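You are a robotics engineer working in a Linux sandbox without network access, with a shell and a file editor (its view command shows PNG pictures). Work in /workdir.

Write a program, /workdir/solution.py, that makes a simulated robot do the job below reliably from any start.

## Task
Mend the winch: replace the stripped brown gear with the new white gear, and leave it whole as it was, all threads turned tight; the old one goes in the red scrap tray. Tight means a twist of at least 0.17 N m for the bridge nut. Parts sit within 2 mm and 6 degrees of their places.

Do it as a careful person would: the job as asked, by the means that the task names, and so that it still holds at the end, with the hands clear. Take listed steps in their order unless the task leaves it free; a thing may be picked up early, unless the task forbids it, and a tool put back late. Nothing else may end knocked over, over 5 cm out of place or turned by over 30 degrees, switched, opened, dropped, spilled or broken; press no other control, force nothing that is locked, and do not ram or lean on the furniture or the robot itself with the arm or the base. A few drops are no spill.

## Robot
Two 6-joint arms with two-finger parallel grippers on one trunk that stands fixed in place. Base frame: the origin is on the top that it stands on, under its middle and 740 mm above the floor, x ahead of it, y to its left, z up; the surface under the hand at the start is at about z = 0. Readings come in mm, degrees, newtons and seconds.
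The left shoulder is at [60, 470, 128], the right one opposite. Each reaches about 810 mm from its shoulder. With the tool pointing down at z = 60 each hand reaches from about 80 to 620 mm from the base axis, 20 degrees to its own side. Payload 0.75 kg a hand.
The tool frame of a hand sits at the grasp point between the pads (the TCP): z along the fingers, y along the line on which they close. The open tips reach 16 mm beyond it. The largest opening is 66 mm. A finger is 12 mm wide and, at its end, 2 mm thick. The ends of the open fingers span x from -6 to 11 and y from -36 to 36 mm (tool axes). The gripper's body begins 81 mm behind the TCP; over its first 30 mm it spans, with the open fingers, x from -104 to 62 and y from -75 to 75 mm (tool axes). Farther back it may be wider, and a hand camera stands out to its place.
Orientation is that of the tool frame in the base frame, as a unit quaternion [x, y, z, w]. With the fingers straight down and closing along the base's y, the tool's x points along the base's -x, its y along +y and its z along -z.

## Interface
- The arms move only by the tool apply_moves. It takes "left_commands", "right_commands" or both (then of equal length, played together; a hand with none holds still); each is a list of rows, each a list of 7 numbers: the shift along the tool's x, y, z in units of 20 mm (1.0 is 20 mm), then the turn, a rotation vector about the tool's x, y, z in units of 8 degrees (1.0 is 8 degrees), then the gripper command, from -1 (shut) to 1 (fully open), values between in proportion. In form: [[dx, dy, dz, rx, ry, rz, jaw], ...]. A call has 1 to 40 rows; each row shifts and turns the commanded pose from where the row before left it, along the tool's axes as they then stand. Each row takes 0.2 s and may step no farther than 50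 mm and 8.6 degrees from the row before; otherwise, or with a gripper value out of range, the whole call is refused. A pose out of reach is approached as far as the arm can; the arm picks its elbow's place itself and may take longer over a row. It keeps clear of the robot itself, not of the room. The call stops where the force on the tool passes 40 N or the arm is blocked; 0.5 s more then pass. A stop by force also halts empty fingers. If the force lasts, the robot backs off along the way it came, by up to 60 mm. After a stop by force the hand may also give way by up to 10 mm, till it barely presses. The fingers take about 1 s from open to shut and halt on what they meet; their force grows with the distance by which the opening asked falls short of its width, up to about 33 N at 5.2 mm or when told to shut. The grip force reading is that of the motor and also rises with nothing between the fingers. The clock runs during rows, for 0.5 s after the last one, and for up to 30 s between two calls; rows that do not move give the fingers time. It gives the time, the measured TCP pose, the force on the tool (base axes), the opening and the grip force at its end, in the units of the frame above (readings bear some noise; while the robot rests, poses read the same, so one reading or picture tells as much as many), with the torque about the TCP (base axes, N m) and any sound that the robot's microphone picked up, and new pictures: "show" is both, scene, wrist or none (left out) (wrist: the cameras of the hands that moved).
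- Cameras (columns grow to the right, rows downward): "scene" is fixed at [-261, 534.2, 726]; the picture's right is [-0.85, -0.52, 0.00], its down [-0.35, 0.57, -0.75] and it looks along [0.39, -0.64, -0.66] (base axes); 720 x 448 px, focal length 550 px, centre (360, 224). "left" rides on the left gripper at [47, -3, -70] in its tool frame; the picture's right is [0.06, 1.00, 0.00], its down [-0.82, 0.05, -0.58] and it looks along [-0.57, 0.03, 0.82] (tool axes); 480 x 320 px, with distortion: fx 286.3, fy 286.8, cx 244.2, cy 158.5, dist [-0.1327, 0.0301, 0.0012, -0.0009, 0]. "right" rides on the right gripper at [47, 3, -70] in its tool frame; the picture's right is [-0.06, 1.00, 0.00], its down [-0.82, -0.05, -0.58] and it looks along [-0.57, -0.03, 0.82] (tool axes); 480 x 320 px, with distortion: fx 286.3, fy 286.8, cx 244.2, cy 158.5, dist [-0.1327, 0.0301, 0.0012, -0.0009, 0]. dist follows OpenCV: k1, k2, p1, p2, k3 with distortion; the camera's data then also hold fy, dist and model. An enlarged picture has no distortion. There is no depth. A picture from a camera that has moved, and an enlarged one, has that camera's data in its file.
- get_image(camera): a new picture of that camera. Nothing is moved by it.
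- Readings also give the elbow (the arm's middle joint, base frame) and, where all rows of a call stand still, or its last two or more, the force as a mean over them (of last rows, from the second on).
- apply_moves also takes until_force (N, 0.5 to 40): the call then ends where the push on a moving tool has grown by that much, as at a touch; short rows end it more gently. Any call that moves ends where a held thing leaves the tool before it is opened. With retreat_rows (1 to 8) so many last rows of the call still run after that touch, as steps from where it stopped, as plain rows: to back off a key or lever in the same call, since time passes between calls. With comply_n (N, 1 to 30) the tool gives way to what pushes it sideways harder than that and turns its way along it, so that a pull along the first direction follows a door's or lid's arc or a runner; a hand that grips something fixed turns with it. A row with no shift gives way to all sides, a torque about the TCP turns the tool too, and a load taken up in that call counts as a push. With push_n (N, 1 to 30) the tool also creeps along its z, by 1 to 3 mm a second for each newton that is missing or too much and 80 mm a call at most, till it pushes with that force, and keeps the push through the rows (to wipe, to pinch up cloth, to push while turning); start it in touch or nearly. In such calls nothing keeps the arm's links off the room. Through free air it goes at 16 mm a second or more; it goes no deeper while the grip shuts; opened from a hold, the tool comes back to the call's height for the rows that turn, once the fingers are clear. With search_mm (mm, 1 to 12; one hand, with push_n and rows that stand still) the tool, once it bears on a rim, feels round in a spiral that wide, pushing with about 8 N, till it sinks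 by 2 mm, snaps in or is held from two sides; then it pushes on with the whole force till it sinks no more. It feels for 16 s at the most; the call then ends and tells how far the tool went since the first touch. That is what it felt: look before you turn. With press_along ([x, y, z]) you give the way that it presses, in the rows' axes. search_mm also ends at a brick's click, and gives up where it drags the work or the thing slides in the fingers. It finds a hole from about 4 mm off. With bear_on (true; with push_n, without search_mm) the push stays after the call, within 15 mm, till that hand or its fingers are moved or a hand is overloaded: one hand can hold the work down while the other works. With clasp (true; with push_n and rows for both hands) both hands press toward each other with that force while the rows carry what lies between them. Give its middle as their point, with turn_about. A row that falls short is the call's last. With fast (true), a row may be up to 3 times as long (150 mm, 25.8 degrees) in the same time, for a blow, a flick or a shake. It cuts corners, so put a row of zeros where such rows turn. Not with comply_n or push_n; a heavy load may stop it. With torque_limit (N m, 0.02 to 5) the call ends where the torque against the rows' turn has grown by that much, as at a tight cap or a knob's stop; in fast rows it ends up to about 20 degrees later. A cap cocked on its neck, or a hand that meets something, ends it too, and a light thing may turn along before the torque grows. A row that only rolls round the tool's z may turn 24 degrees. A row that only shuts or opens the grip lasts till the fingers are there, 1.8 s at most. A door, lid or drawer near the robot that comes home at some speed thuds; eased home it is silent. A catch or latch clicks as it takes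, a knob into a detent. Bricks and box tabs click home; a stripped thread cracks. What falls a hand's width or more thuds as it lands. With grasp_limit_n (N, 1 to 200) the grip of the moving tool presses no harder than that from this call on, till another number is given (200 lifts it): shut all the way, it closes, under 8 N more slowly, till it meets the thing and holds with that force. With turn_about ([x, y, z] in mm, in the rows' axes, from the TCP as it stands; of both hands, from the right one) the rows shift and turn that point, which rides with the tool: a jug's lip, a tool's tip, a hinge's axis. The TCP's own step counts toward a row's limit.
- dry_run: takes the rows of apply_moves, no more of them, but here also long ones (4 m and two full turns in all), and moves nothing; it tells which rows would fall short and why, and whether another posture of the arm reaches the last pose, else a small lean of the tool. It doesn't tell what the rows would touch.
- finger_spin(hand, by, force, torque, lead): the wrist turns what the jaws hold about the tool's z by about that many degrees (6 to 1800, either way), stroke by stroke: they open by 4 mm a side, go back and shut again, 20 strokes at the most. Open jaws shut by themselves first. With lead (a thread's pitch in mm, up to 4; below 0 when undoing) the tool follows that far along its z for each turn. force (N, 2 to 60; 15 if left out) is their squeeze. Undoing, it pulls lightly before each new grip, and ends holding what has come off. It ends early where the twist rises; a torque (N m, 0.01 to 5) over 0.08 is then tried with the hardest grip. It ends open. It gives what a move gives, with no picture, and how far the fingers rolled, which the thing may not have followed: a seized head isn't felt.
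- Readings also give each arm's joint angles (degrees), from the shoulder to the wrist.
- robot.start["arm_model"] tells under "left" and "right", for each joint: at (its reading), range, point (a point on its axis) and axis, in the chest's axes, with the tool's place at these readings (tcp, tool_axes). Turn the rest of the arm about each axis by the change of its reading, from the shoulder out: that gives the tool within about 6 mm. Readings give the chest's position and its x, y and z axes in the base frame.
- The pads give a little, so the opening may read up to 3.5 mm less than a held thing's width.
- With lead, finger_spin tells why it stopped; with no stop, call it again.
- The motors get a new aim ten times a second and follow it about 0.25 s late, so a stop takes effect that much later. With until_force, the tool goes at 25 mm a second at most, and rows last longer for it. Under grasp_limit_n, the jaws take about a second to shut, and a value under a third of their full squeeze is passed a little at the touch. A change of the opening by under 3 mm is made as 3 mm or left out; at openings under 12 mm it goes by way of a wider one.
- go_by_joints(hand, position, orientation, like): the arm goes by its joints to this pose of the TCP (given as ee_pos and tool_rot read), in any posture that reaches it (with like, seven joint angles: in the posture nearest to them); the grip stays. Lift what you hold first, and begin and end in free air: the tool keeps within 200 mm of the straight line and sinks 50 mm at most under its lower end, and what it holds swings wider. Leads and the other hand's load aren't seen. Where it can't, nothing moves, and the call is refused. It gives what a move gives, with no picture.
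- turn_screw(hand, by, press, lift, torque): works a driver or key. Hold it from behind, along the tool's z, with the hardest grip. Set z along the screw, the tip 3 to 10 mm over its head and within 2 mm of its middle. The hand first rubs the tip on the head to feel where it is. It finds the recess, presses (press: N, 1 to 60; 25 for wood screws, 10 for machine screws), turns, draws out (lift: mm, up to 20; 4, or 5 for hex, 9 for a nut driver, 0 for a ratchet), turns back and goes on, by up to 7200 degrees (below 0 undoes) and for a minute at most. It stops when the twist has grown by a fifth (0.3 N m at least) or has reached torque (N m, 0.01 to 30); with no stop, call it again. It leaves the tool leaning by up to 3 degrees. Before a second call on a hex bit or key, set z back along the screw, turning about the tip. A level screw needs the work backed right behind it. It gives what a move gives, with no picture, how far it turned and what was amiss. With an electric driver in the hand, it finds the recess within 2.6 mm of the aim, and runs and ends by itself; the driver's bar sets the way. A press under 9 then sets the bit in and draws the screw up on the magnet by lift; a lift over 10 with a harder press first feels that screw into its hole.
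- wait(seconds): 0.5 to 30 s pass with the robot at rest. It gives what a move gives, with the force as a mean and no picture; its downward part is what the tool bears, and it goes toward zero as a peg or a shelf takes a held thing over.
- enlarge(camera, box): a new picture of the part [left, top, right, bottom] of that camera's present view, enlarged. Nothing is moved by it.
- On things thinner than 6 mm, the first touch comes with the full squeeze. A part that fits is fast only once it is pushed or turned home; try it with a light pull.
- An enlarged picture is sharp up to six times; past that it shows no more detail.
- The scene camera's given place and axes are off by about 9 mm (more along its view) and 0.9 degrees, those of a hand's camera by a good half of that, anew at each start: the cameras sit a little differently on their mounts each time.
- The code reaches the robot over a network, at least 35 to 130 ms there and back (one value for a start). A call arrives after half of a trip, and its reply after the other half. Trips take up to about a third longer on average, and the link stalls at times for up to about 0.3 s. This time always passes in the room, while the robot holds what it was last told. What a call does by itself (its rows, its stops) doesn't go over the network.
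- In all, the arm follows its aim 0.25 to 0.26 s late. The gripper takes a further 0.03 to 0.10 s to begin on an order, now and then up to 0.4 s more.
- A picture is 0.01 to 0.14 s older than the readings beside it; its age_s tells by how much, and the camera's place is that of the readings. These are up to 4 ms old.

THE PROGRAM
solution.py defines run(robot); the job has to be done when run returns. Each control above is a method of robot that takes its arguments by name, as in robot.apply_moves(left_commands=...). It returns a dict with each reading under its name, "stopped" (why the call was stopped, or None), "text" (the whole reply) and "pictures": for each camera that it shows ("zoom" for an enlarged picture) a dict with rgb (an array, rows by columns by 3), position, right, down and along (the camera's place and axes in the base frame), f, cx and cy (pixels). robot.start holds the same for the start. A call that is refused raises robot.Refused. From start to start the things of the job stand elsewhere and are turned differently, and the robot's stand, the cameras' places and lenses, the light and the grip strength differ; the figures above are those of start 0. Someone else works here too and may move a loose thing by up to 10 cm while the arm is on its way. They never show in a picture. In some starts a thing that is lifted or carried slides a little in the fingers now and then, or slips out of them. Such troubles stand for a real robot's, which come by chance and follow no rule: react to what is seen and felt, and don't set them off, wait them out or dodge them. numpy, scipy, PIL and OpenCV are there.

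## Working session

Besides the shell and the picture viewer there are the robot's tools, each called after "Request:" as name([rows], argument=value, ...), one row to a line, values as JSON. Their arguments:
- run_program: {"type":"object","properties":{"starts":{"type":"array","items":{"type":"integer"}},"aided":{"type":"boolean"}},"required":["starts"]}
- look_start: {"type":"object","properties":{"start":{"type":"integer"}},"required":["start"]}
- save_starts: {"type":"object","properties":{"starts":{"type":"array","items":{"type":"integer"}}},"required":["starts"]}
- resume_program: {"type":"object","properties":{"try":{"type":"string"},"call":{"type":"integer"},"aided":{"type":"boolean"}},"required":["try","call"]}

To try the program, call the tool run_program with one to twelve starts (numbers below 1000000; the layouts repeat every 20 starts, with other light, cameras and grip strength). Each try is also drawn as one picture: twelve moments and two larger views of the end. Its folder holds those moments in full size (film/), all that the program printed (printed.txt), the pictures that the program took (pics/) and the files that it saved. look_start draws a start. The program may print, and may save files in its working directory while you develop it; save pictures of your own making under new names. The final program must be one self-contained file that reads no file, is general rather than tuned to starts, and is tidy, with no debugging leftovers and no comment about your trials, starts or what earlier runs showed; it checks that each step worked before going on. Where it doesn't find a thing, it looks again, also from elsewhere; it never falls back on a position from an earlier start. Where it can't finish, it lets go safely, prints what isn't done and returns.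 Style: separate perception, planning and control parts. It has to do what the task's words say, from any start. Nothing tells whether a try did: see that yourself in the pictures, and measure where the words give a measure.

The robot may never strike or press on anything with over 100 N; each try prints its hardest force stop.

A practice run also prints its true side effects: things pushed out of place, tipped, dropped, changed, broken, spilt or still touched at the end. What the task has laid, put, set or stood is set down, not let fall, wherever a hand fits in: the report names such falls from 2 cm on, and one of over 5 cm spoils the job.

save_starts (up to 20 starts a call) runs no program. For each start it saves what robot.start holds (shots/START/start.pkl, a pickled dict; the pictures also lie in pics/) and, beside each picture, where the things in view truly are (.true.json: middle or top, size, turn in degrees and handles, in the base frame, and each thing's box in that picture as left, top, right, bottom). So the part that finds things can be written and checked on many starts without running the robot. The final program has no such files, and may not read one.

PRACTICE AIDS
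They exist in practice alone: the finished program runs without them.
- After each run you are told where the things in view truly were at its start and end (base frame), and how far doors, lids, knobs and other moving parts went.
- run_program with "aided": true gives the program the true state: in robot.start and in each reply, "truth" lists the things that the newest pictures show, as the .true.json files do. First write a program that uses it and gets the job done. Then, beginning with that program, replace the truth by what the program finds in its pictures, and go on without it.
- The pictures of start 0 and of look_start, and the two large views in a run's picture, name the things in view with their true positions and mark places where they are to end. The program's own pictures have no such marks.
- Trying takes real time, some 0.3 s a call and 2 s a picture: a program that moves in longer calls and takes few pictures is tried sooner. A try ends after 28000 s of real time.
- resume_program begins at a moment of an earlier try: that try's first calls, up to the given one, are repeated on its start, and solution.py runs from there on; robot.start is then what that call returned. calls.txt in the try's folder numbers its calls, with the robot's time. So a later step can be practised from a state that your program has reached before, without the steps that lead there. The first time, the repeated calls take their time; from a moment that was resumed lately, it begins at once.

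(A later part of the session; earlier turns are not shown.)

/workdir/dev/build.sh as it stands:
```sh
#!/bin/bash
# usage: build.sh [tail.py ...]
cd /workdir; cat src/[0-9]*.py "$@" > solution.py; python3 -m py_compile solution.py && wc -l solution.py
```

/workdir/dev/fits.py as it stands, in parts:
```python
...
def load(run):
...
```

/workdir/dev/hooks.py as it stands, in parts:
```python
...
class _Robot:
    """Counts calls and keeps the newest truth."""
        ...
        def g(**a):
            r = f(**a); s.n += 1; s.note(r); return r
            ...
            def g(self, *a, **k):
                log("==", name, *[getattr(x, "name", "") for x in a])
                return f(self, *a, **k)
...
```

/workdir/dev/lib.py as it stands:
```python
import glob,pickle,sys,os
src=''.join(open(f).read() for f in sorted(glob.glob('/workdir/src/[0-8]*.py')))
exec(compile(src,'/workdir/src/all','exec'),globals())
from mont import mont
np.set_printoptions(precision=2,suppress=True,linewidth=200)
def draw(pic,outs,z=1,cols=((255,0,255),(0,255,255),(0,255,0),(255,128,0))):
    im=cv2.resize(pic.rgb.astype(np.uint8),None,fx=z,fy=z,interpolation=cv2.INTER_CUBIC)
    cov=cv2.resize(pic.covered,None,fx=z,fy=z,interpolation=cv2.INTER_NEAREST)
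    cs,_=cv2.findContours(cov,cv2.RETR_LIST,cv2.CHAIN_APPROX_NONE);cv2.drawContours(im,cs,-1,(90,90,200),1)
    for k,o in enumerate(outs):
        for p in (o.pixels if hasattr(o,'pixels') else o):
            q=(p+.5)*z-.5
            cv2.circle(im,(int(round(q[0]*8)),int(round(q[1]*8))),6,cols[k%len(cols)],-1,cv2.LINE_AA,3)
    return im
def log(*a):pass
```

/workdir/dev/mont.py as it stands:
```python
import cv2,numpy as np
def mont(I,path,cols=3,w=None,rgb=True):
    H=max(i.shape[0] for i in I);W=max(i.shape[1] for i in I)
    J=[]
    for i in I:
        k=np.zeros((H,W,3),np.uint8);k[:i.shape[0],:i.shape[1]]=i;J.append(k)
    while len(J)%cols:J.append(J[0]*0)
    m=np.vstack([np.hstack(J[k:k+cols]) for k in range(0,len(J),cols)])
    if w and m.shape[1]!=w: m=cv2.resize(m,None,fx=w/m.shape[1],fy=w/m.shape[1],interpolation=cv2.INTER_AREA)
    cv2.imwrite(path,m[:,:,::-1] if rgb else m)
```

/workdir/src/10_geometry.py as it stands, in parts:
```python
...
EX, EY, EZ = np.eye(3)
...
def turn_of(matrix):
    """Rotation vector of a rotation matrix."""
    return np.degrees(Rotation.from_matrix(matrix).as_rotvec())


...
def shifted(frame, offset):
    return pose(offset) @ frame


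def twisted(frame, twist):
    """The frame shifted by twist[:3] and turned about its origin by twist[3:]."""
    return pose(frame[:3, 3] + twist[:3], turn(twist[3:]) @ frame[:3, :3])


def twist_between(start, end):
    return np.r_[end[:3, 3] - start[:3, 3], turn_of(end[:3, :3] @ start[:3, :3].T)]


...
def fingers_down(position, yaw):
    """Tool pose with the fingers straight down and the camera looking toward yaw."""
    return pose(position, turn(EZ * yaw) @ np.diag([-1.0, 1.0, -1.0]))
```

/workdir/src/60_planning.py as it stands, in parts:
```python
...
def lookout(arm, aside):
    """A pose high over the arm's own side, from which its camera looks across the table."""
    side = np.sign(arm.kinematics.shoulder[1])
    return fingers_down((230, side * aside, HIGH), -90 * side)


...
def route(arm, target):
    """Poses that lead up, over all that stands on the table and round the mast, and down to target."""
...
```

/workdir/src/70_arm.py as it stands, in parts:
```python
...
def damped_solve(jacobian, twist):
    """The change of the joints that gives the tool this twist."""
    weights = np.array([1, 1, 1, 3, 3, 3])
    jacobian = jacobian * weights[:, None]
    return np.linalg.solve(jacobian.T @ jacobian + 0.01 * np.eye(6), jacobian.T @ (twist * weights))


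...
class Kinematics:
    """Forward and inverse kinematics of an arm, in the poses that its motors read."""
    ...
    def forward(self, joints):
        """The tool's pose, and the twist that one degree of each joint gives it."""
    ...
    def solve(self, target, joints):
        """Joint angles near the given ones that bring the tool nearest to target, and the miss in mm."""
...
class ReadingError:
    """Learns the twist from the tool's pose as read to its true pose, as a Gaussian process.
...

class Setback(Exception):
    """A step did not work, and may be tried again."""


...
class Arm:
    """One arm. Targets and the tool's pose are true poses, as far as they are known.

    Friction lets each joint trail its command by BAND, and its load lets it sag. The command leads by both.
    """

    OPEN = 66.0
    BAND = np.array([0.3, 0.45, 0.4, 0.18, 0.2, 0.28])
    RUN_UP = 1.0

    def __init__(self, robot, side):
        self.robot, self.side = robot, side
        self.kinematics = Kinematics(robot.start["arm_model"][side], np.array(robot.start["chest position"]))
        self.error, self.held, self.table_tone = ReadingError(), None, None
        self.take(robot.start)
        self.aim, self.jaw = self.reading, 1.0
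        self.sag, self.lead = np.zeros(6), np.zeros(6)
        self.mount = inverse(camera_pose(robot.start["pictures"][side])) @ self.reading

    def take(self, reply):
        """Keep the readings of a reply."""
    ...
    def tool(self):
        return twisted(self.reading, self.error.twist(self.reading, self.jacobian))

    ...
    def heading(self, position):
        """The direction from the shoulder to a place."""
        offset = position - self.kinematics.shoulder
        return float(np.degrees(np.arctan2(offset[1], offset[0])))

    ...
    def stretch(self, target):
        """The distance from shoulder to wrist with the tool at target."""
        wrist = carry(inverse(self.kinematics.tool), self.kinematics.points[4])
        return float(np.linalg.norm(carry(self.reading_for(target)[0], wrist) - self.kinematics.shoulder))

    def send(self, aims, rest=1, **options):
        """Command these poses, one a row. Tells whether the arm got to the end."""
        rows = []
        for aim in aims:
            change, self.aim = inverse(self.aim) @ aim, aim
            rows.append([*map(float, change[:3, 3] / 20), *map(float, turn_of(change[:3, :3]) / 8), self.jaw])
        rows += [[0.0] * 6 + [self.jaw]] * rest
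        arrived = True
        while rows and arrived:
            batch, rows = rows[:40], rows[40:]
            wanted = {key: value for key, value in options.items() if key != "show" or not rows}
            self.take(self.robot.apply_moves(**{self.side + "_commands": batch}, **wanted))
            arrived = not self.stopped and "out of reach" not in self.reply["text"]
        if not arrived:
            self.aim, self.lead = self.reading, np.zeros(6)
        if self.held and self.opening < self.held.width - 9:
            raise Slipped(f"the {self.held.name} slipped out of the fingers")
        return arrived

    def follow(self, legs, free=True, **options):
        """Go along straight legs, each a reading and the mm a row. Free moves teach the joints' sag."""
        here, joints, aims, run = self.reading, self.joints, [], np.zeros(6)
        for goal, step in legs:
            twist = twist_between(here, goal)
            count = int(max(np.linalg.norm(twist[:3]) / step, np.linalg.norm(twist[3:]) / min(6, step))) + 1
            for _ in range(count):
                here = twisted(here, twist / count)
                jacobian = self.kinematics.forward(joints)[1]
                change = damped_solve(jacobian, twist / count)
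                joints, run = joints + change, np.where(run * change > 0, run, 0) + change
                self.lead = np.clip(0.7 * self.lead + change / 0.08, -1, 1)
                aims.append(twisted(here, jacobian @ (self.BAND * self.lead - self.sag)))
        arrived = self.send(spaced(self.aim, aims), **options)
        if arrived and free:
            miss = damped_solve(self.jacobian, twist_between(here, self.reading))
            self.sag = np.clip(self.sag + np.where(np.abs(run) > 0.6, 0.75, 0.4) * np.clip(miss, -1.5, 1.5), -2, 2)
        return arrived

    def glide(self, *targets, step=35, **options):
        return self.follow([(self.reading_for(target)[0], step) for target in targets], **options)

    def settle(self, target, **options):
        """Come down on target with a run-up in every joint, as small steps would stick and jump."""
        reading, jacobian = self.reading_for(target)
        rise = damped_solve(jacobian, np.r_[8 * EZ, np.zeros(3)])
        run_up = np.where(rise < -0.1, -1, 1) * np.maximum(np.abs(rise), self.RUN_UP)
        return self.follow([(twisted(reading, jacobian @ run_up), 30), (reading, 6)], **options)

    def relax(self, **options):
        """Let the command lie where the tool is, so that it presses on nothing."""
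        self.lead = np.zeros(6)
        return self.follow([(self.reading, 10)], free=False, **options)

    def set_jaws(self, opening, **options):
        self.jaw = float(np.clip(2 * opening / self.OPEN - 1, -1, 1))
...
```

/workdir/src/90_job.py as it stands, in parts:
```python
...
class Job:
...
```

View /workdir/pics/m.png

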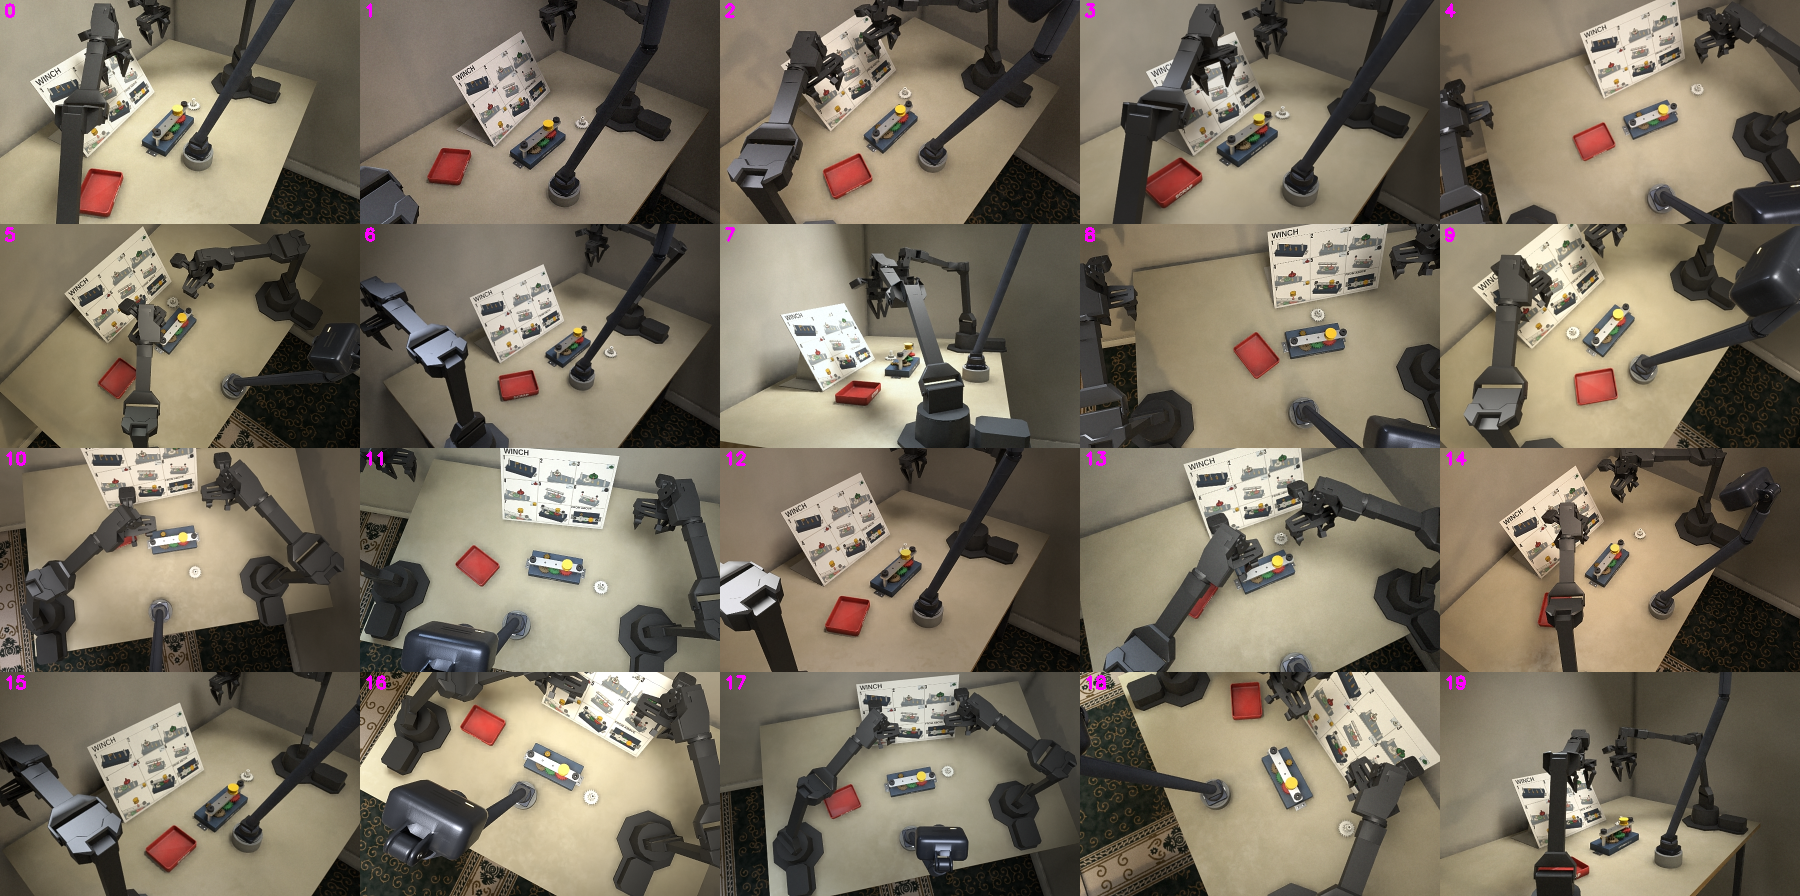

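```bash
cd /workdir; cat > dev/cal1.py <<'E'
import sys;sys.path.insert(0,'/workdir/dev')
from lib import *
R=[]
for c,f in enumerate(sorted(glob.glob('/workdir/runs/023*/cal.pkl'))):
    D,M,ch=pickle.load(open(f,'rb'))
    for side in('left','right'):
        K=Kinematics(M[side],np.array(ch));E=[d for d in D if d['side']==side];r=[]
        for k in range(0,len(E),2):
            a,b=E[k],E[k+1]
            band=-(a['lag']-b['lag'])/2*a['sg'];sag=(a['lag']+b['lag'])/2;g=K.forward(a['q0'])[1][2]
            r.append(np.r_[a['stretch'],g[1:3],band,sag,a['ok'] and b['ok']])
        R.append(r)
R=np.array(R);o=np.argsort(R[0,:,0])
print('stretch g1 g2 | band mean | sag mean | sd band1,2 sag1,2')
for k in o: print(R[:,k,:3].mean(0).round(1),R[:,k,3:9].mean(0),R[:,k,9:15].mean(0),R[:,k][:,[4,5,10,11]].std(0),R[:,k,15].mean())
print('per arm');print(np.c_[R[:,:,3:9].mean(1),R[:,:,9:15].mean(1)])
E
python3 dev/cal1.py
```

```text
stretch g1 g2 | band mean | sag mean | sd band1,2 sag1,2
[297.4  -3.8  -5. ] [0.34 0.32 0.49 0.14 0.04 0.27] [ 0.39 -0.25  0.35 -0.54 -0.41  0.63] [0.08 0.08 0.21 0.14] 1.0
[297.4  -3.8  -5. ] [0.26 0.33 0.44 0.08 0.09 0.22] [ 0.32 -0.23  0.35 -0.54 -0.44  0.51] [0.1  0.13 0.16 0.08] 1.0
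[298.7  -3.8  -5. ] [0.35 0.28 0.48 0.12 0.11 0.19] [ 0.04 -0.39  0.36  0.   -0.38  0.06] [0.1  0.08 0.1  0.11] 1.0
[298.7  -3.8  -5. ] [0.35 0.39 0.37 0.09 0.13 0.42] [ 0.06 -0.35  0.33 -0.01 -0.32  0.08] [0.1  0.09 0.13 0.13] 1.0
[343.4  -4.8  -4.9] [0.27 0.41 0.44 0.09 0.08 0.25] [-0.13 -0.25  0.34  0.54 -0.23 -0.35] [0.09 0.1  0.1  0.11] 1.0
[343.4  -4.8  -4.9] [0.31 0.35 0.42 0.14 0.13 0.25] [-0.08 -0.28  0.38  0.5  -0.19 -0.27] [0.07 0.09 0.11 0.14] 1.0
[386.9  -5.8  -4.9] [0.25 0.51 0.4  0.11 0.13 0.21] [ 0.11 -0.08  0.22 -0.07 -0.2   0.17] [0.07 0.14 0.16 0.15] 1.0
[386.9  -5.8  -4.9] [0.31 0.46 0.37 0.09 0.17 0.29] [ 0.14 -0.13  0.24 -0.05 -0.2   0.2 ] [0.08 0.09 0.16 0.15] 1.0
[452.5  -7.1  -5. ] [0.3  0.63 0.41 0.09 0.09 0.26] [ 0.01  0.12  0.23  0.46 -0.07 -0.09] [0.07 0.1  0.2  0.21] 1.0
[452.5  -7.1  -5. ] [0.28 0.57 0.44 0.13 0.09 0.29] [-0.01  0.15  0.2   0.48 -0.03 -0.15] [0.1  0.11 0.16 0.22] 1.0
[484.   -7.4  -5.2] [0.25 0.64 0.38 0.15 0.12 0.33] [ 0.18  0.27  0.13 -0.53 -0.07  0.31] [0.09 0.15 0.23 0.26] 1.0
[484.   -7.4  -5.2] [0.34 0.57 0.38 0.18 0.13 0.23] [ 0.25  0.38  0.07 -0.54 -0.05  0.34] [0.09 0.1  0.18 0.28] 1.0
[515.7  -8.   -5.2] [0.33 0.64 0.39 0.13 0.18 0.28] [ 0.1   0.36 -0.1  -0.05  0.12  0.12] [0.06 0.14 0.13 0.2 ] 1.0
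[515.7  -8.   -5.2] [0.26 0.77 0.29 0.11 0.13 0.21] [ 0.1   0.29 -0.06 -0.08  0.11  0.13] [0.07 0.14 0.22 0.24] 1.0
[553.1  -8.7  -5.2] [0.28 0.73 0.41 0.1  0.11 0.29] [ 0.15  0.62 -0.23 -0.35  0.11  0.21] [0.13 0.19 0.2  0.28] 1.0
[553.1  -8.7  -5.2] [0.28 0.77 0.36 0.07 0.07 0.24] [ 0.12  0.66 -0.39 -0.35  0.25  0.2 ] [0.09 0.12 0.18 0.27] 1.0
[555.1  -8.8  -5.2] [0.26 0.78 0.26 0.12 0.13 0.19] [-0.04  0.33  0.09  0.2   0.01  0.07] [0.08 0.15 0.21 0.39] 1.0
[555.1  -8.8  -5.2] [ 0.28  0.79  0.56  0.09 -0.03  0.34] [ 0.01  0.42 -0.06  0.17  0.04  0.05] [0.08 0.13 0.21 0.37] 1.0
[571.5  -9.1  -5.2] [0.24 0.8  0.29 0.08 0.12 0.2 ] [ 0.07  0.47 -0.06  0.02  0.08  0.08] [0.08 0.15 0.31 0.58] 1.0
[571.5  -9.1  -5.2] [0.27 0.77 0.4  0.12 0.05 0.31] [ 0.01  0.49 -0.15  0.07  0.12  0.08] [0.07 0.14 0.22 0.37] 1.0
[578.5  -9.2  -5.2] [0.28 0.79 0.44 0.17 0.08 0.36] [ 0.12  0.87 -0.77 -0.16  0.45  0.16] [0.15 0.27 0.18 0.32] 1.0
[578.5  -9.2  -5.2] [0.26 0.87 0.08 0.12 0.2  0.27] [ 0.12  0.9  -0.78 -0.21  0.43  0.17] [0.11 0.26 0.2  0.34] 1.0
[580.5  -9.3  -5.2] [0.29 0.79 0.42 0.13 0.11 0.29] [ 0.07  0.75 -0.64 -0.08  0.4   0.11] [0.14 0.19 0.27 0.46] 1.0
[580.5  -9.3  -5.2] [0.24 0.85 0.2  0.11 0.18 0.32] [ 0.11  0.8  -0.71 -0.1   0.48  0.1 ] [0.13 0.19 0.19 0.31] 1.0
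[593.6  -9.5  -5.1] [0.25 0.83 0.07 0.11 0.14 0.26] [ 0.14  1.02 -0.89 -0.42  0.57  0.1 ] [0.19 0.36 0.49 0.96] 1.0
[593.6  -9.5  -5.1] [0.31 0.8  0.31 0.13 0.01 0.27] [ 0.17  1.11 -1.21 -0.41  0.73  0.08] [0.19 0.36 0.45 0.91] 1.0
per arm
[[ 0.3   0.63  0.45  0.14  0.08  0.34  0.    0.35 -0.29  0.23  0.17  0.01]
 [ 0.26  0.65  0.3   0.12  0.14  0.26  0.1   0.4  -0.26 -0.17  0.21  0.04]
 [ 0.3   0.63  0.43  0.1   0.09  0.18  0.02  0.33 -0.31  0.05  0.17  0.11]
 [ 0.29  0.63  0.33  0.11  0.15  0.25  0.18  0.58 -0.36 -0.48  0.16  0.2 ]
 [ 0.32  0.61  0.39  0.14  0.09  0.29  0.07  0.3  -0.13  0.27 -0.04  0.05]
 [ 0.26  0.63  0.31  0.11  0.1   0.3   0.14  0.44 -0.04 -0.3   0.11  0.22]
 [ 0.32  0.63  0.42  0.08  0.07  0.25  0.07  0.23 -0.02  0.07 -0.02  0.05]
 [ 0.3   0.65  0.38  0.12  0.08  0.28  0.15  0.26 -0.04 -0.26  0.06  0.15]
 [ 0.28  0.6   0.33  0.11  0.15  0.32  0.13  0.14 -0.04 -0.   -0.04  0.17]
 [ 0.22  0.66  0.31  0.11  0.12  0.24  0.1   0.06  0.44 -0.18 -0.28  0.18]]
```

```bash
cd /workdir; cat > dev/cal2.py <<'E'
import sys;sys.path.insert(0,'/workdir/dev')
from lib import *
B=np.array([.29,0,.39,.11,.11,.27])
for c,f in enumerate(sorted(glob.glob('/workdir/runs/023*/cal.pkl'))):
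    D,M,ch=pickle.load(open(f,'rb'))
    for side in('left','right'):
        K=Kinematics(M[side],np.array(ch));E=[d for d in D if d['side']==side];X=[];Y=[]
        for d in E:
            T,J=K.forward(d['q0']);band=B+np.eye(6)[1]*.088*abs(J[2,1]);p=T[:3,3]-K.tool[:3,3]
            room=np.eye(6);room[:3,3:]=np.radians(np.cross(np.eye(3),p)).T
            Ji=np.array([damped_solve(J,e) for e in np.eye(6)]).T
            X.append(np.c_[Ji@room,np.diag(J[2])[:,[1,2]]]);Y.append(d['lag']+band*d['sg'])
        X=np.concatenate(X);Y=np.concatenate(Y);x=np.linalg.lstsq(X,Y,rcond=None)[0];r=(Y-X@x).reshape(-1,6)
        print(side[0],x[:6],(x[6:]*10),'res',r.std(0),r.mean(0),'start',turn_of(K.tool[:3,:3]@fingers_down((0,0,0),0)[:3,:3].T))
E
python3 dev/cal2.py
```

```text
l [-0.63  0.52 12.09 -1.51 -0.69  0.1 ] [-1.54 -1.5 ] res [0.11 0.21 0.31 0.17 0.23 0.18] [-0.   -0.02 -0.   -0.04 -0.05 -0.04] start [ 1.16  0.69 -0.42]
r [-0.54 -0.18 10.28  1.12 -1.    0.07] [-1.62 -1.18] res [0.1  0.2  0.35 0.12 0.23 0.15] [ 0.   -0.01  0.    0.03  0.01  0.03] start [-0.9   0.84  0.46]
l [-0.04 -0.11  9.95 -1.23 -0.75  0.17] [-1.29 -1.41] res [0.1  0.18 0.24 0.16 0.19 0.17] [ 0.   -0.03 -0.   -0.02 -0.04 -0.04] start [ 1.02  0.84 -0.27]
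r [-0.3   0.39  7.43  0.72 -1.05  0.02] [-1.47 -0.93] res [0.09 0.17 0.23 0.15 0.18 0.18] [-0.   -0.01  0.   -0.01 -0.01  0.01] start [-0.75  0.77  0.21]
l [-1.38  0.63 10.73 -1.54 -0.67  0.1 ] [-1.57 -1.25] res [0.11 0.21 0.29 0.16 0.23 0.16] [-0.   -0.02 -0.   -0.04 -0.04 -0.07] start [ 1.15  0.66 -0.42]
r [-1.66 -1.19  6.82  0.79 -0.87 -0.07] [-1.63 -0.74] res [0.11 0.23 0.4  0.13 0.22 0.19] [-0.    0.02  0.   -0.02  0.02  0.01] start [-0.63  0.68  0.31]
l [-0.91  0.32 11.72 -1.41 -0.85  0.03] [-1.55 -1.32] res [0.11 0.17 0.27 0.14 0.2  0.16] [-0.   -0.01 -0.   -0.01 -0.02 -0.02] start [ 1.06  0.83 -0.31]
r [-0.76 -0.07  8.38  0.93 -0.93  0.04] [-1.31 -1.15] res [0.1  0.17 0.21 0.12 0.2  0.17] [-0.   -0.01  0.   -0.01 -0.    0.03] start [-0.9   0.66  0.38]
l [-1.35  0.63 12.04 -1.38 -0.92  0.1 ] [-1.59 -0.97] res [0.18 0.22 0.43 0.16 0.27 0.22] [ 0.   -0.01  0.   -0.01  0.01 -0.03] start [ 1.09  0.85 -0.4 ]
r [-1.35 -1.45  6.59  0.83 -0.78 -0.07] [-1.37 -0.58] res [0.15 0.24 0.44 0.14 0.27 0.21] [-0.   -0.   -0.    0.    0.    0.02] start [-0.95  0.83  0.39]
```

```bash
cd /workdir; cp -r src dev/src_v1; python3 - <<'E'
s=open('src/70_arm.py').read()
s=s.replace('''class Setback(Exception):''','''class Lag:
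    """Learns the twist from the command to the reading, as a Kalman filter.

    Its state: a twist of the command that is fixed in the room, the sag of shoulder and elbow under their load,
    the friction by which each joint trails its command, and joint offsets that fade with the way gone.
    lead tells for each joint which way it last went, from -1 to 1.
    """

    FRICTION, LOAD_FRICTION = np.array([0.29, 0, 0.39, 0.11, 0.11, 0.27]), np.array([0, 0.088, 0, 0, 0, 0])
    OFFSET = np.array([0.1, 0.2, 0.25, 0.15, 0.2, 0.15])

    def __init__(self):
        self.state = np.r_[np.zeros(6), -0.15, -0.11, np.ones(6), np.zeros(6)]
        self.covariance = np.diag(np.r_[np.zeros(6), 0.02, 0.04, np.full(6, 0.15), self.OFFSET] ** 2)
        self.place = np.eye(4)

    def band(self, jacobian):
        return self.FRICTION + self.LOAD_FRICTION * np.abs(jacobian[2])

    def basis(self, reading, jacobian, lead):
        room = np.eye(6)
        room[:3, 3:] = np.radians(np.cross(np.eye(3), reading[:3, 3])).T
        gone = np.linalg.norm(twist_between(self.place, reading) / [200, 200, 200, 120, 120, 120])
        fading = np.r_[np.ones(14), np.full(6, np.exp(-gone - 0.01))]
        return np.hstack([room, (jacobian * jacobian[2])[:, 1:3], -jacobian * lead * self.band(jacobian), jacobian]), fading

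    def twist(self, reading, jacobian, lead):
        basis, fading = self.basis(reading, jacobian, lead)
        return basis @ (fading * self.state)

    def learn(self, reading, jacobian, lead, twist, doubt):
        """doubt tells for each joint how far it may have stuck, as a share of its friction."""
        basis, fading = self.basis(reading, jacobian, lead)
        state, covariance = fading * self.state, np.outer(fading, fading) * self.covariance
        covariance[14:, 14:] += np.diag((1 - fading[14:] ** 2) * self.OFFSET ** 2)
        noise = jacobian * (0.04 + doubt * self.band(jacobian))
        gain = np.linalg.solve(basis @ covariance @ basis.T + noise @ noise.T + 1e-3 * np.eye(6), basis @ covariance).T
        self.state, self.covariance = state + gain @ (twist - basis @ state), covariance - gain @ basis @ covariance
        self.place = reading

    def anchor(self, reading, jacobian, lead):
        """The command is not known, and is counted from this reading from now on."""
        self.covariance[:6], self.covariance[:, :6] = 0, 0
        self.covariance[:6, :6] = np.diag([100, 100, 100, 10, 10, 10]) ** 2
        self.learn(reading, jacobian, lead, np.zeros(6), 1.0)


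class Setback(Exception):''')
s=s.replace('''    """One arm. Targets and the tool's pose are true poses, as far as they are known.

    Friction lets each joint trail its command by BAND, and its load lets it sag. The command leads by both.
    """

    OPEN = 66.0
    BAND = np.array([0.3, 0.45, 0.4, 0.18, 0.2, 0.28])
    RUN_UP = 1.0
''','''    """One arm. Targets and the tool's pose are true poses, as far as they are known."""

    OPEN, RUN_UP = 66.0, 1.0
''')
s=s.replace('''        self.error, self.held, self.table_tone = ReadingError(), None, None
        self.take(robot.start)
        self.aim, self.jaw = self.reading, 1.0
        self.sag, self.lead = np.zeros(6), np.zeros(6)
''','''        self.error, self.lag, self.held, self.table_tone = ReadingError(), Lag(), None, None
        self.take(robot.start)
        self.aim, self.jaw, self.lead = self.reading, 1.0, np.zeros(6)
        self.lag.anchor(self.reading, self.jacobian, self.lead)
''')
s=s.replace('''            self.aim, self.lead = self.reading, np.zeros(6)
        if self.held''','''            self.aim = self.reading
            self.lag.anchor(self.reading, self.jacobian, self.lead)
        if self.held''')
s=s.replace("Free moves teach the joints' sag.","Free moves teach the lag.")
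s=s.replace("aims.append(twisted(here, jacobian @ (self.BAND * self.lead - self.sag)))","aims.append(twisted(here, -self.lag.twist(here, jacobian, self.lead)))")
s=s.replace('''            miss = damped_solve(self.jacobian, twist_between(here, self.reading))
            self.sag = np.clip(self.sag + np.where(np.abs(run) > 0.6, 0.75, 0.4) * np.clip(miss, -1.5, 1.5), -2, 2)
''','''            doubt = np.where(np.abs(run) < 0.6, 0.8, 0.15 if step < 10 else 0.5)
            self.lag.learn(self.reading, self.jacobian, self.lead, twist_between(self.aim, self.reading), doubt)
''')
s=s.replace('''    def relax(self, **options):
        """Let the command lie where the tool is, so that it presses on nothing."""
        self.lead = np.zeros(6)
        return self.follow([(self.reading, 10)], free=False, **options)

''','')
open('src/70_arm.py','w').write(s)
h=open('dev/hooks.py').read()
h+='''
_follow = Arm.follow
_FOL = open("follow.pkl", "wb")
def _logged_follow(self, legs, free=True, **k):
    before = self.reading
    ok = _follow(self, legs, free, **k)
    import sys
    pickle.dump(dict(side=self.side, who=sys._getframe(1).f_code.co_name, by=sys._getframe(2).f_code.co_name, before=before, goal=legs[-1][0], step=legs[-1][1], reading=self.reading, aim=self.aim, J=self.jacobian, lead=self.lead, ok=ok, free=free, k=k, t=self.reply["time_s"], F=self.force), _FOL); _FOL.flush()
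    return ok
Arm.follow = _logged_follow
'''
open('dev/hooks.py','w').write(h)
E
cat > dev/t_cal.py <<'E'
def run(robot):
    robot=_Robot(robot);job=Job(robot);D=[];rng=np.random.default_rng(1)
    for arm in job.arms: arm.glide(fingers_down(lookout(arm, 400)[:3, 3], 0), lookout(arm, 400))
    for arm in job.arms:
        s=np.sign(arm.kinematics.shoulder[1]);K=arm.kinematics
        for x,y in [(330,10),(200,300),(230,-50),(300,330),(380,60),(160,60),(250,200),(340,20)]:
            p=np.array([x,s*y,145 if y<150 else 100.])
            T=fingers_down(p,arm.heading(p)+rng.uniform(-120,120));r=[arm.stretch(T)]
            arm.glide(*route(arm,shifted(T,25*EZ)));r.append(twist_between(shifted(T,25*EZ),arm.tool))
            for k,(step,o) in enumerate([(4,dict(until_force=10)),(6,dict(until_force=10)),(4,{}),(6,{}),(9,{})]):
                arm.settle(T);r.append(twist_between(T,arm.tool))
                L=shifted(T,-17*EZ);arm.glide(L,step=step,free=False,**o);r.append(twist_between(L,arm.tool))
            D.append(r)
        arm.glide(*route(arm,lookout(arm,400)))
    pickle.dump(D,open('cal.pkl','wb'))
E
dev/build.sh dev/hooks.py dev/t_cal.py
```

```text
1593 solution.py
```

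Request:
run_program(starts=[45,73,85], aided=true)

```text
start 45: the program ran to its end; ended at 370 s after 182 calls; force stops 0; side effects: none; picture: runs/024_start45/film.png
truly, at the start (base frame, mm): white gear middle [441.0, -161.0, 20.0], turned -76.0 degrees; green gear middle [335.0, -50.0, 56.0], turned -90.0 degrees; red gear middle [335.0, -90.0, 72.0], turned -90.0 degrees; bearing bridge middle [335.0, -50.0, 76.0], turned -90.0 degrees; winch drum middle [335.0, -90.0, 92.0], turned -90.0 degrees; bridge nut middle [335.0, 36.0, 87.0], turned -90.0 degrees; bridge nut middle [335.0, -136.0, 87.0], turned -90.0 degrees; stripped brown gear middle [335.0, -10.0, 51.0], turned -90.0 degrees; scrap tray top [396.0, 258.0, 4.0], turned -88.0 degrees; red scrap tray middle [396.0, 258.0, 14.0], turned -88.0 degrees; leaflet middle [625.0, -43.0, 133.0], turned -94.0 degrees
truly, at the end (base frame, mm): white gear middle [441.0, -161.0, 20.0], turned -76.0 degrees; green gear middle [335.0, -50.0, 56.0], turned -90.0 degrees; red gear middle [335.0, -90.0, 72.0], turned -90.0 degrees; bearing bridge middle [335.0, -50.0, 76.0], turned -90.0 degrees; winch drum middle [335.0, -90.0, 92.0], turned -90.0 degrees; bridge nut middle [335.0, 36.0, 87.0], turned -90.0 degrees; bridge nut middle [335.0, -136.0, 87.0], turned -90.0 degrees; stripped brown gear middle [335.0, -10.0, 51.0], turned -90.0 degrees; scrap tray top [396.0, 258.0, 4.0], turned -88.0 degrees; red scrap tray middle [396.0, 258.0, 14.0], turned -88.0 degrees

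start 73: the program ran to its end; ended at 374 s after 182 calls; force stops 0; side effects: none; picture: runs/024_start73/film.png
truly, at the start (base frame, mm): white gear middle [452.0, -165.0, 20.0], turned -132.0 degrees; green gear middle [335.0, -50.0, 56.0], turned -90.0 degrees; red gear middle [335.0, -90.0, 72.0], turned -90.0 degrees; bearing bridge middle [335.0, -50.0, 76.0], turned -90.0 degrees; winch drum middle [335.0, -90.0, 92.0], turned -90.0 degrees; bridge nut middle [335.0, 36.0, 87.0], turned -90.0 degrees; bridge nut middle [335.0, -136.0, 87.0], turned -90.0 degrees; stripped brown gear middle [335.0, -10.0, 51.0], turned -90.0 degrees; scrap tray top [366.0, 213.0, 4.0], turned -54.0 degrees; red scrap tray middle [366.0, 213.0, 14.0], turned -54.0 degrees; leaflet middle [652.0, -124.0, 133.0], turned -91.0 degrees
truly, at the end (base frame, mm): white gear middle [452.0, -165.0, 20.0], turned -132.0 degrees; green gear middle [335.0, -50.0, 56.0], turned -90.0 degrees; red gear middle [335.0, -90.0, 72.0], turned -90.0 degrees; bearing bridge middle [335.0, -50.0, 76.0], turned -90.0 degrees; winch drum middle [335.0, -90.0, 92.0], turned -90.0 degrees; bridge nut middle [335.0, 36.0, 87.0], turned -90.0 degrees; bridge nut middle [335.0, -136.0, 87.0], turned -90.0 degrees; stripped brown gear middle [335.0, -10.0, 51.0], turned -90.0 degrees; scrap tray top [366.0, 213.0, 4.0], turned -54.0 degrees; red scrap tray middle [366.0, 213.0, 14.0], turned -54.0 degrees

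start 85: the program ran to its end; ended at 374 s after 182 calls; force stops 0; side effects: none; picture: runs/024_start85/film.png
truly, at the start (base frame, mm): white gear middle [441.0, -161.0, 20.0], turned -76.0 degrees; green gear middle [335.0, -50.0, 56.0], turned -90.0 degrees; red gear middle [335.0, -90.0, 72.0], turned -90.0 degrees; bearing bridge middle [335.0, -50.0, 76.0], turned -90.0 degrees; winch drum middle [335.0, -90.0, 92.0], turned -90.0 degrees; bridge nut middle [335.0, 36.0, 87.0], turned -90.0 degrees; bridge nut middle [335.0, -136.0, 87.0], turned -90.0 degrees; stripped brown gear middle [335.0, -10.0, 51.0], turned -90.0 degrees; scrap tray top [396.0, 258.0, 4.0], turned -88.0 degrees; red scrap tray middle [396.0, 258.0, 14.0], turned -88.0 degrees; leaflet middle [625.0, -43.0, 133.0], turned -94.0 degrees
truly, at the end (base frame, mm): white gear middle [441.0, -161.0, 20.0], turned -76.0 degrees; green gear middle [335.0, -50.0, 56.0], turned -90.0 degrees; red gear middle [335.0, -90.0, 72.0], turned -90.0 degrees; bearing bridge middle [335.0, -50.0, 76.0], turned -90.0 degrees; winch drum middle [335.0, -90.0, 92.0], turned -90.0 degrees; bridge nut middle [335.0, 36.0, 87.0], turned -90.0 degrees; bridge nut middle [335.0, -136.0, 87.0], turned -90.0 degrees; stripped brown gear middle [335.0, -10.0, 51.0], turned -90.0 degrees; scrap tray top [396.0, 258.0, 4.0], turned -88.0 degrees; red scrap tray middle [396.0, 258.0, 14.0], turned -88.0 degrees
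```

```bash
cd /workdir; cat > dev/cal3.py <<'E'
import sys;sys.path.insert(0,'/workdir/dev')
from lib import *
D=sum((pickle.load(open(f,'rb')) for f in sorted(glob.glob(f'/workdir/runs/{sys.argv[1]}*/cal.pkl'))),[])
S=np.array([d[0] for d in D]);E=np.array([d[1:] for d in D])
for name,m in(('far',S>550),('near',S<550)):
    print(name,m.sum())
    for k in range(E.shape[1]):
        e=E[m,k];print(k,'xy rms %.2f max %.1f | z mean %.1f sd %.1f max %.1f | tilt %.2f yaw %.2f'%(np.sqrt((e[:,:2]**2).sum(1).mean()),np.linalg.norm(e[:,:2],axis=1).max(),e[:,2].mean(),e[:,2].std(),abs(e[:,2]).max(),np.sqrt((e[:,3:5]**2).sum(1).mean()),e[:,5].std()))
E
python3 dev/cal3.py 024
```

```text
far 24
0 xy rms 1.41 max 2.7 | z mean -0.9 sd 2.1 max 9.7 | tilt 0.29 yaw 0.26
1 xy rms 1.50 max 3.5 | z mean 0.0 sd 1.1 max 2.6 | tilt 0.23 yaw 0.17
2 xy rms 1.18 max 2.8 | z mean 0.1 sd 1.5 max 4.6 | tilt 0.20 yaw 0.16
3 xy rms 1.08 max 2.3 | z mean -0.1 sd 0.7 max 1.8 | tilt 0.24 yaw 0.15
4 xy rms 0.86 max 1.4 | z mean 0.3 sd 3.2 max 12.2 | tilt 0.25 yaw 0.11
5 xy rms 0.88 max 1.8 | z mean -0.2 sd 1.3 max 4.9 | tilt 0.27 yaw 0.11
6 xy rms 1.03 max 2.0 | z mean 0.6 sd 1.3 max 3.8 | tilt 0.25 yaw 0.14
7 xy rms 0.71 max 1.5 | z mean -0.1 sd 0.6 max 1.6 | tilt 0.19 yaw 0.12
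8 xy rms 0.96 max 2.0 | z mean -0.0 sd 1.2 max 3.2 | tilt 0.18 yaw 0.12
9 xy rms 0.85 max 1.6 | z mean -0.1 sd 0.9 max 2.5 | tilt 0.19 yaw 0.14
10 xy rms 0.74 max 1.4 | z mean 0.3 sd 1.7 max 5.5 | tilt 0.20 yaw 0.11
near 24
0 xy rms 1.39 max 2.2 | z mean -0.1 sd 1.2 max 2.9 | tilt 0.28 yaw 0.25
1 xy rms 0.96 max 2.4 | z mean -0.3 sd 0.8 max 2.9 | tilt 0.25 yaw 0.14
2 xy rms 0.93 max 1.7 | z mean 0.0 sd 0.6 max 2.0 | tilt 0.21 yaw 0.14
3 xy rms 1.10 max 3.3 | z mean -0.1 sd 0.7 max 1.7 | tilt 0.22 yaw 0.18
4 xy rms 0.72 max 1.5 | z mean 0.1 sd 0.6 max 1.9 | tilt 0.18 yaw 0.16
5 xy rms 0.98 max 2.0 | z mean -0.1 sd 0.8 max 2.5 | tilt 0.20 yaw 0.19
6 xy rms 0.76 max 1.6 | z mean 0.1 sd 0.6 max 1.3 | tilt 0.20 yaw 0.17
7 xy rms 0.92 max 1.9 | z mean -0.1 sd 0.9 max 2.7 | tilt 0.22 yaw 0.18
8 xy rms 0.85 max 1.9 | z mean 0.1 sd 0.5 max 1.1 | tilt 0.22 yaw 0.14
9 xy rms 1.12 max 3.1 | z mean -0.1 sd 0.7 max 1.5 | tilt 0.21 yaw 0.18
10 xy rms 0.65 max 1.4 | z mean 0.3 sd 0.4 max 0.9 | tilt 0.21 yaw 0.16
```

```bash
cd /workdir; cat > dev/fol.py <<'E'
import sys;sys.path.insert(0,'/workdir/dev')
from lib import *
def follows(pat):
    for f in sorted(glob.glob(f'/workdir/runs/{pat}*/follow.pkl')):
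        L=[]
        with open(f,'rb') as h:
            while 1:
                try:L.append(pickle.load(h))
                except EOFError:break
        yield f.split('/')[-2],L
if __name__=='__main__':
  for run,L in follows(sys.argv[1]):
    for i,d in enumerate(L):
        m=twist_between(d['goal'],d['reading'])
        if abs(m[2])>float(sys.argv[2]):
            print(run,d['t'],d['side'][0],d['who'],d['step'],d['ok'],'miss',m[:3],'joint miss',damped_solve(d['J'],m),'moved',damped_solve(d['J'],twist_between(d['before'],d['goal']))[:3],'lead',d['lead'][:3],'prev lead',L[i-1]['lead'][:3])
E
python3 dev/fol.py 024 3.1; grep -h "stopped\|touch" runs/024*/log.txt | cut -c1-400 | head
```

```text
024_start45 205.9 r glide 6 True miss [ 0.  -1.3 -3.8] joint miss [-0.05 -0.15  1.   -0.06 -0.69  0.23] moved [0.13 0.21 2.91] lead [ 0.87 -0.46  1.  ] prev lead [-1. -1.  1.]
024_start45 255.1 r glide 4 True miss [-0.4  0.1  3.8] joint miss [ 0.01 -0.06 -0.61  0.1   0.55  0.02] moved [-0.05 -0.31  3.76] lead [-0.51 -1.    1.  ] prev lead [-1. -1.  1.]
024_start45 302.0 r glide 9 True miss [ 0.1 -0.7 -3.4] joint miss [-0.09 -0.15  0.91  0.08 -0.84 -0.08] moved [0.07 0.2  2.81] lead [ 0.25 -0.48  1.  ] prev lead [-1. -1.  1.]
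024_start45 360.0 r glide 4 True miss [0.1 0.8 3.3] joint miss [ 0.04  0.21 -1.    0.    0.79  0.2 ] moved [-0.13 -0.14  3.47] lead [-1. -1.  1.] prev lead [-1. -1.  1.]
024_start73 63.0 l glide 35 True miss [-0.4 -1.3 -9.7] joint miss [ 0.08  1.14 -0.24  0.01  0.02 -0.15] moved [   7.5   204.88 -404.53] lead [ 0.7  0.7 -0.7] prev lead [1. 1. 1.]
024_start73 120.0 l glide 6 True miss [ 0.2  1.2 -4.5] joint miss [-0.05 -0.13  1.09 -0.11 -0.95 -0.09] moved [0.02 0.28 2.74] lead [-0.14  0.33  1.  ] prev lead [-1. -1.  1.]
024_start73 208.8 r glide 6 False miss [ 0.7 -0.8 12.2] joint miss [-0.02 -0.24 -1.91 -0.24  1.87 -0.16] moved [0.   0.05 3.19] lead [-0.34  0.23  1.  ] prev lead [-1. -1.  1.]
024_start73 210.4 r settle 6 True miss [-0.4 -0.9  4.9] joint miss [-0.06 -0.8   0.48  0.13 -0.24 -0.17] moved [ 0.02  0.49 -1.8 ] lead [-1. -1.  1.] prev lead [-0.34  0.23  1.  ]
024_start85 251.5 r glide 4 True miss [ 0.6 -0.2  4.6] joint miss [-0.06 -0.01 -0.86 -0.01  0.75 -0.04] moved [ 0.16 -0.66  4.95] lead [ 0.96 -1.    1.  ] prev lead [-1. -1.  1.]
024_start85 254.7 r glide 6 True miss [-0.3  1.1  6.5] joint miss [ 0.03  0.25 -1.7   0.09  1.21 -0.04] moved [ 0.13 -0.12  3.59] lead [ 0.83 -1.    1.  ] prev lead [-1. -1.  1.]
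024_start85 302.7 r glide 6 True miss [0.2 0.  3.2] joint miss [-0.02 -0.14 -0.36 -0.    0.34 -0.09] moved [0.11 0.04 3.24] lead [ 0.69 -0.74  1.  ] prev lead [-1. -1.  1.]
024_start85 369.9 r glide 9 True miss [0.  0.5 5.5] joint miss [ 0.1  -0.15 -0.79 -0.2   0.65  0.02] moved [-0.1  -0.02  3.26] lead [-1. -1.  1.] prev lead [-1. -1.  1.]
  [209] r tool [330.7 -10.8 140.2] tilt [ 0.1 -0.3] yaw 71.6 lag [ 0.9  0.2 11.8 -0.1 -0.4  0.5] F [ 7.8 11.   2.1] M [-0.07  0.06  0.01] w 66.1 0.1 stopped in row 2 (right hand): the force on the tool changed by as much as was asked; the commanded pose now lies on the row's line, as far along as the tool got stopped in row 2 (right hand): the force on the tool changed by as much as was asked; the
```

```bash
cd /workdir; grep -n "TRUTH winch drum\|^== put_on\|^== take_off\|^== scrap\|SETBACK" runs/021_start19/log.txt | awk 'NR>8' | cut -c1-100 | grep -v "\[23[456]\.0" ; tail -12 runs/021_start19/log.txt | cut -c1-170; cat runs/021_start19/printed.txt | tail -5; ls runs/011_start19
```

```text
320:== take_off bridge
357:== take_off red gear
398:== take_off green gear
444:== scrap brown gear
482:== put_on white gear
604:== put_on green gear
659:== put_on red gear
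724:== put_on bridge
796:== put_on near nut
948:== put_on far nut
1108:== put_on drum
1111:      TRUTH winch drum [123.0, -240.0, 11.0] -111.0 0
1115:SETBACK the drum is not seen where it should be
  [980] r tool [237.7 -84.6 121.8] tilt [-1.6  1.4] yaw 162.6 lag [-2.2 -2.4 -8.4 -1.2  0.6  0.3] F [-0.2  0.  -6.4] M [ 0.11 -0.01 -0.08] w 45.4 0.1 
    fit#123 sight_winch n=319 sup=0.88 [ 0.   0.1 -0.1 -0.1  0.3 -0.1] sd [0.15 0.09 0.23 0.08 0.13 0.07]
CHECKPOINT g far nut call 435 real 792s
== put_on drum
== take_hold drum 
  [981] r tool [238.4 -84.7 122.9] tilt [-1.4  1.1] yaw 162.8 lag [-1.5 -2.3 -7.4 -1.1  0.3  0.5] F [-0.4 -0.8 -4.6] M [ 0.15 -0.03  0.  ] w 60.3 0.0 
      TRUTH winch drum [123.0, -240.0, 11.0] -111.0 0
  [986] r tool [ 162.6 -194.9   69.8] tilt [ 0.4 -0.6] yaw 71.1 lag [ 2.6  0.8  3.7  1.  -0.5  0.7] F [ 1.5 -0.3  3.4] M [-0.08  0.08  0.03] w 60.3 0.1 
    fit#124 sight_winch n=93 sup=0.89 [-0.3 -1.6  1.7  0.   0.4  0.1] sd [0.72 0.89 1.37 0.39 0.28 0.35]
    fit#124 fit_part n=142 sup=0.00 [-1.6 -0.1  0.1 -0.1 -0.  -0. ] sd [0.56 0.55 1.73 0.67 0.68 1.5 ]
SETBACK the drum is not seen where it should be
CHECKPOINT setback437 call 437 real 796s
drum SETBACK the drum is not seen where it should be
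calls.txt
film
film.png
fits.pkl
log.txt
pics
printed.txt
solution.py
```

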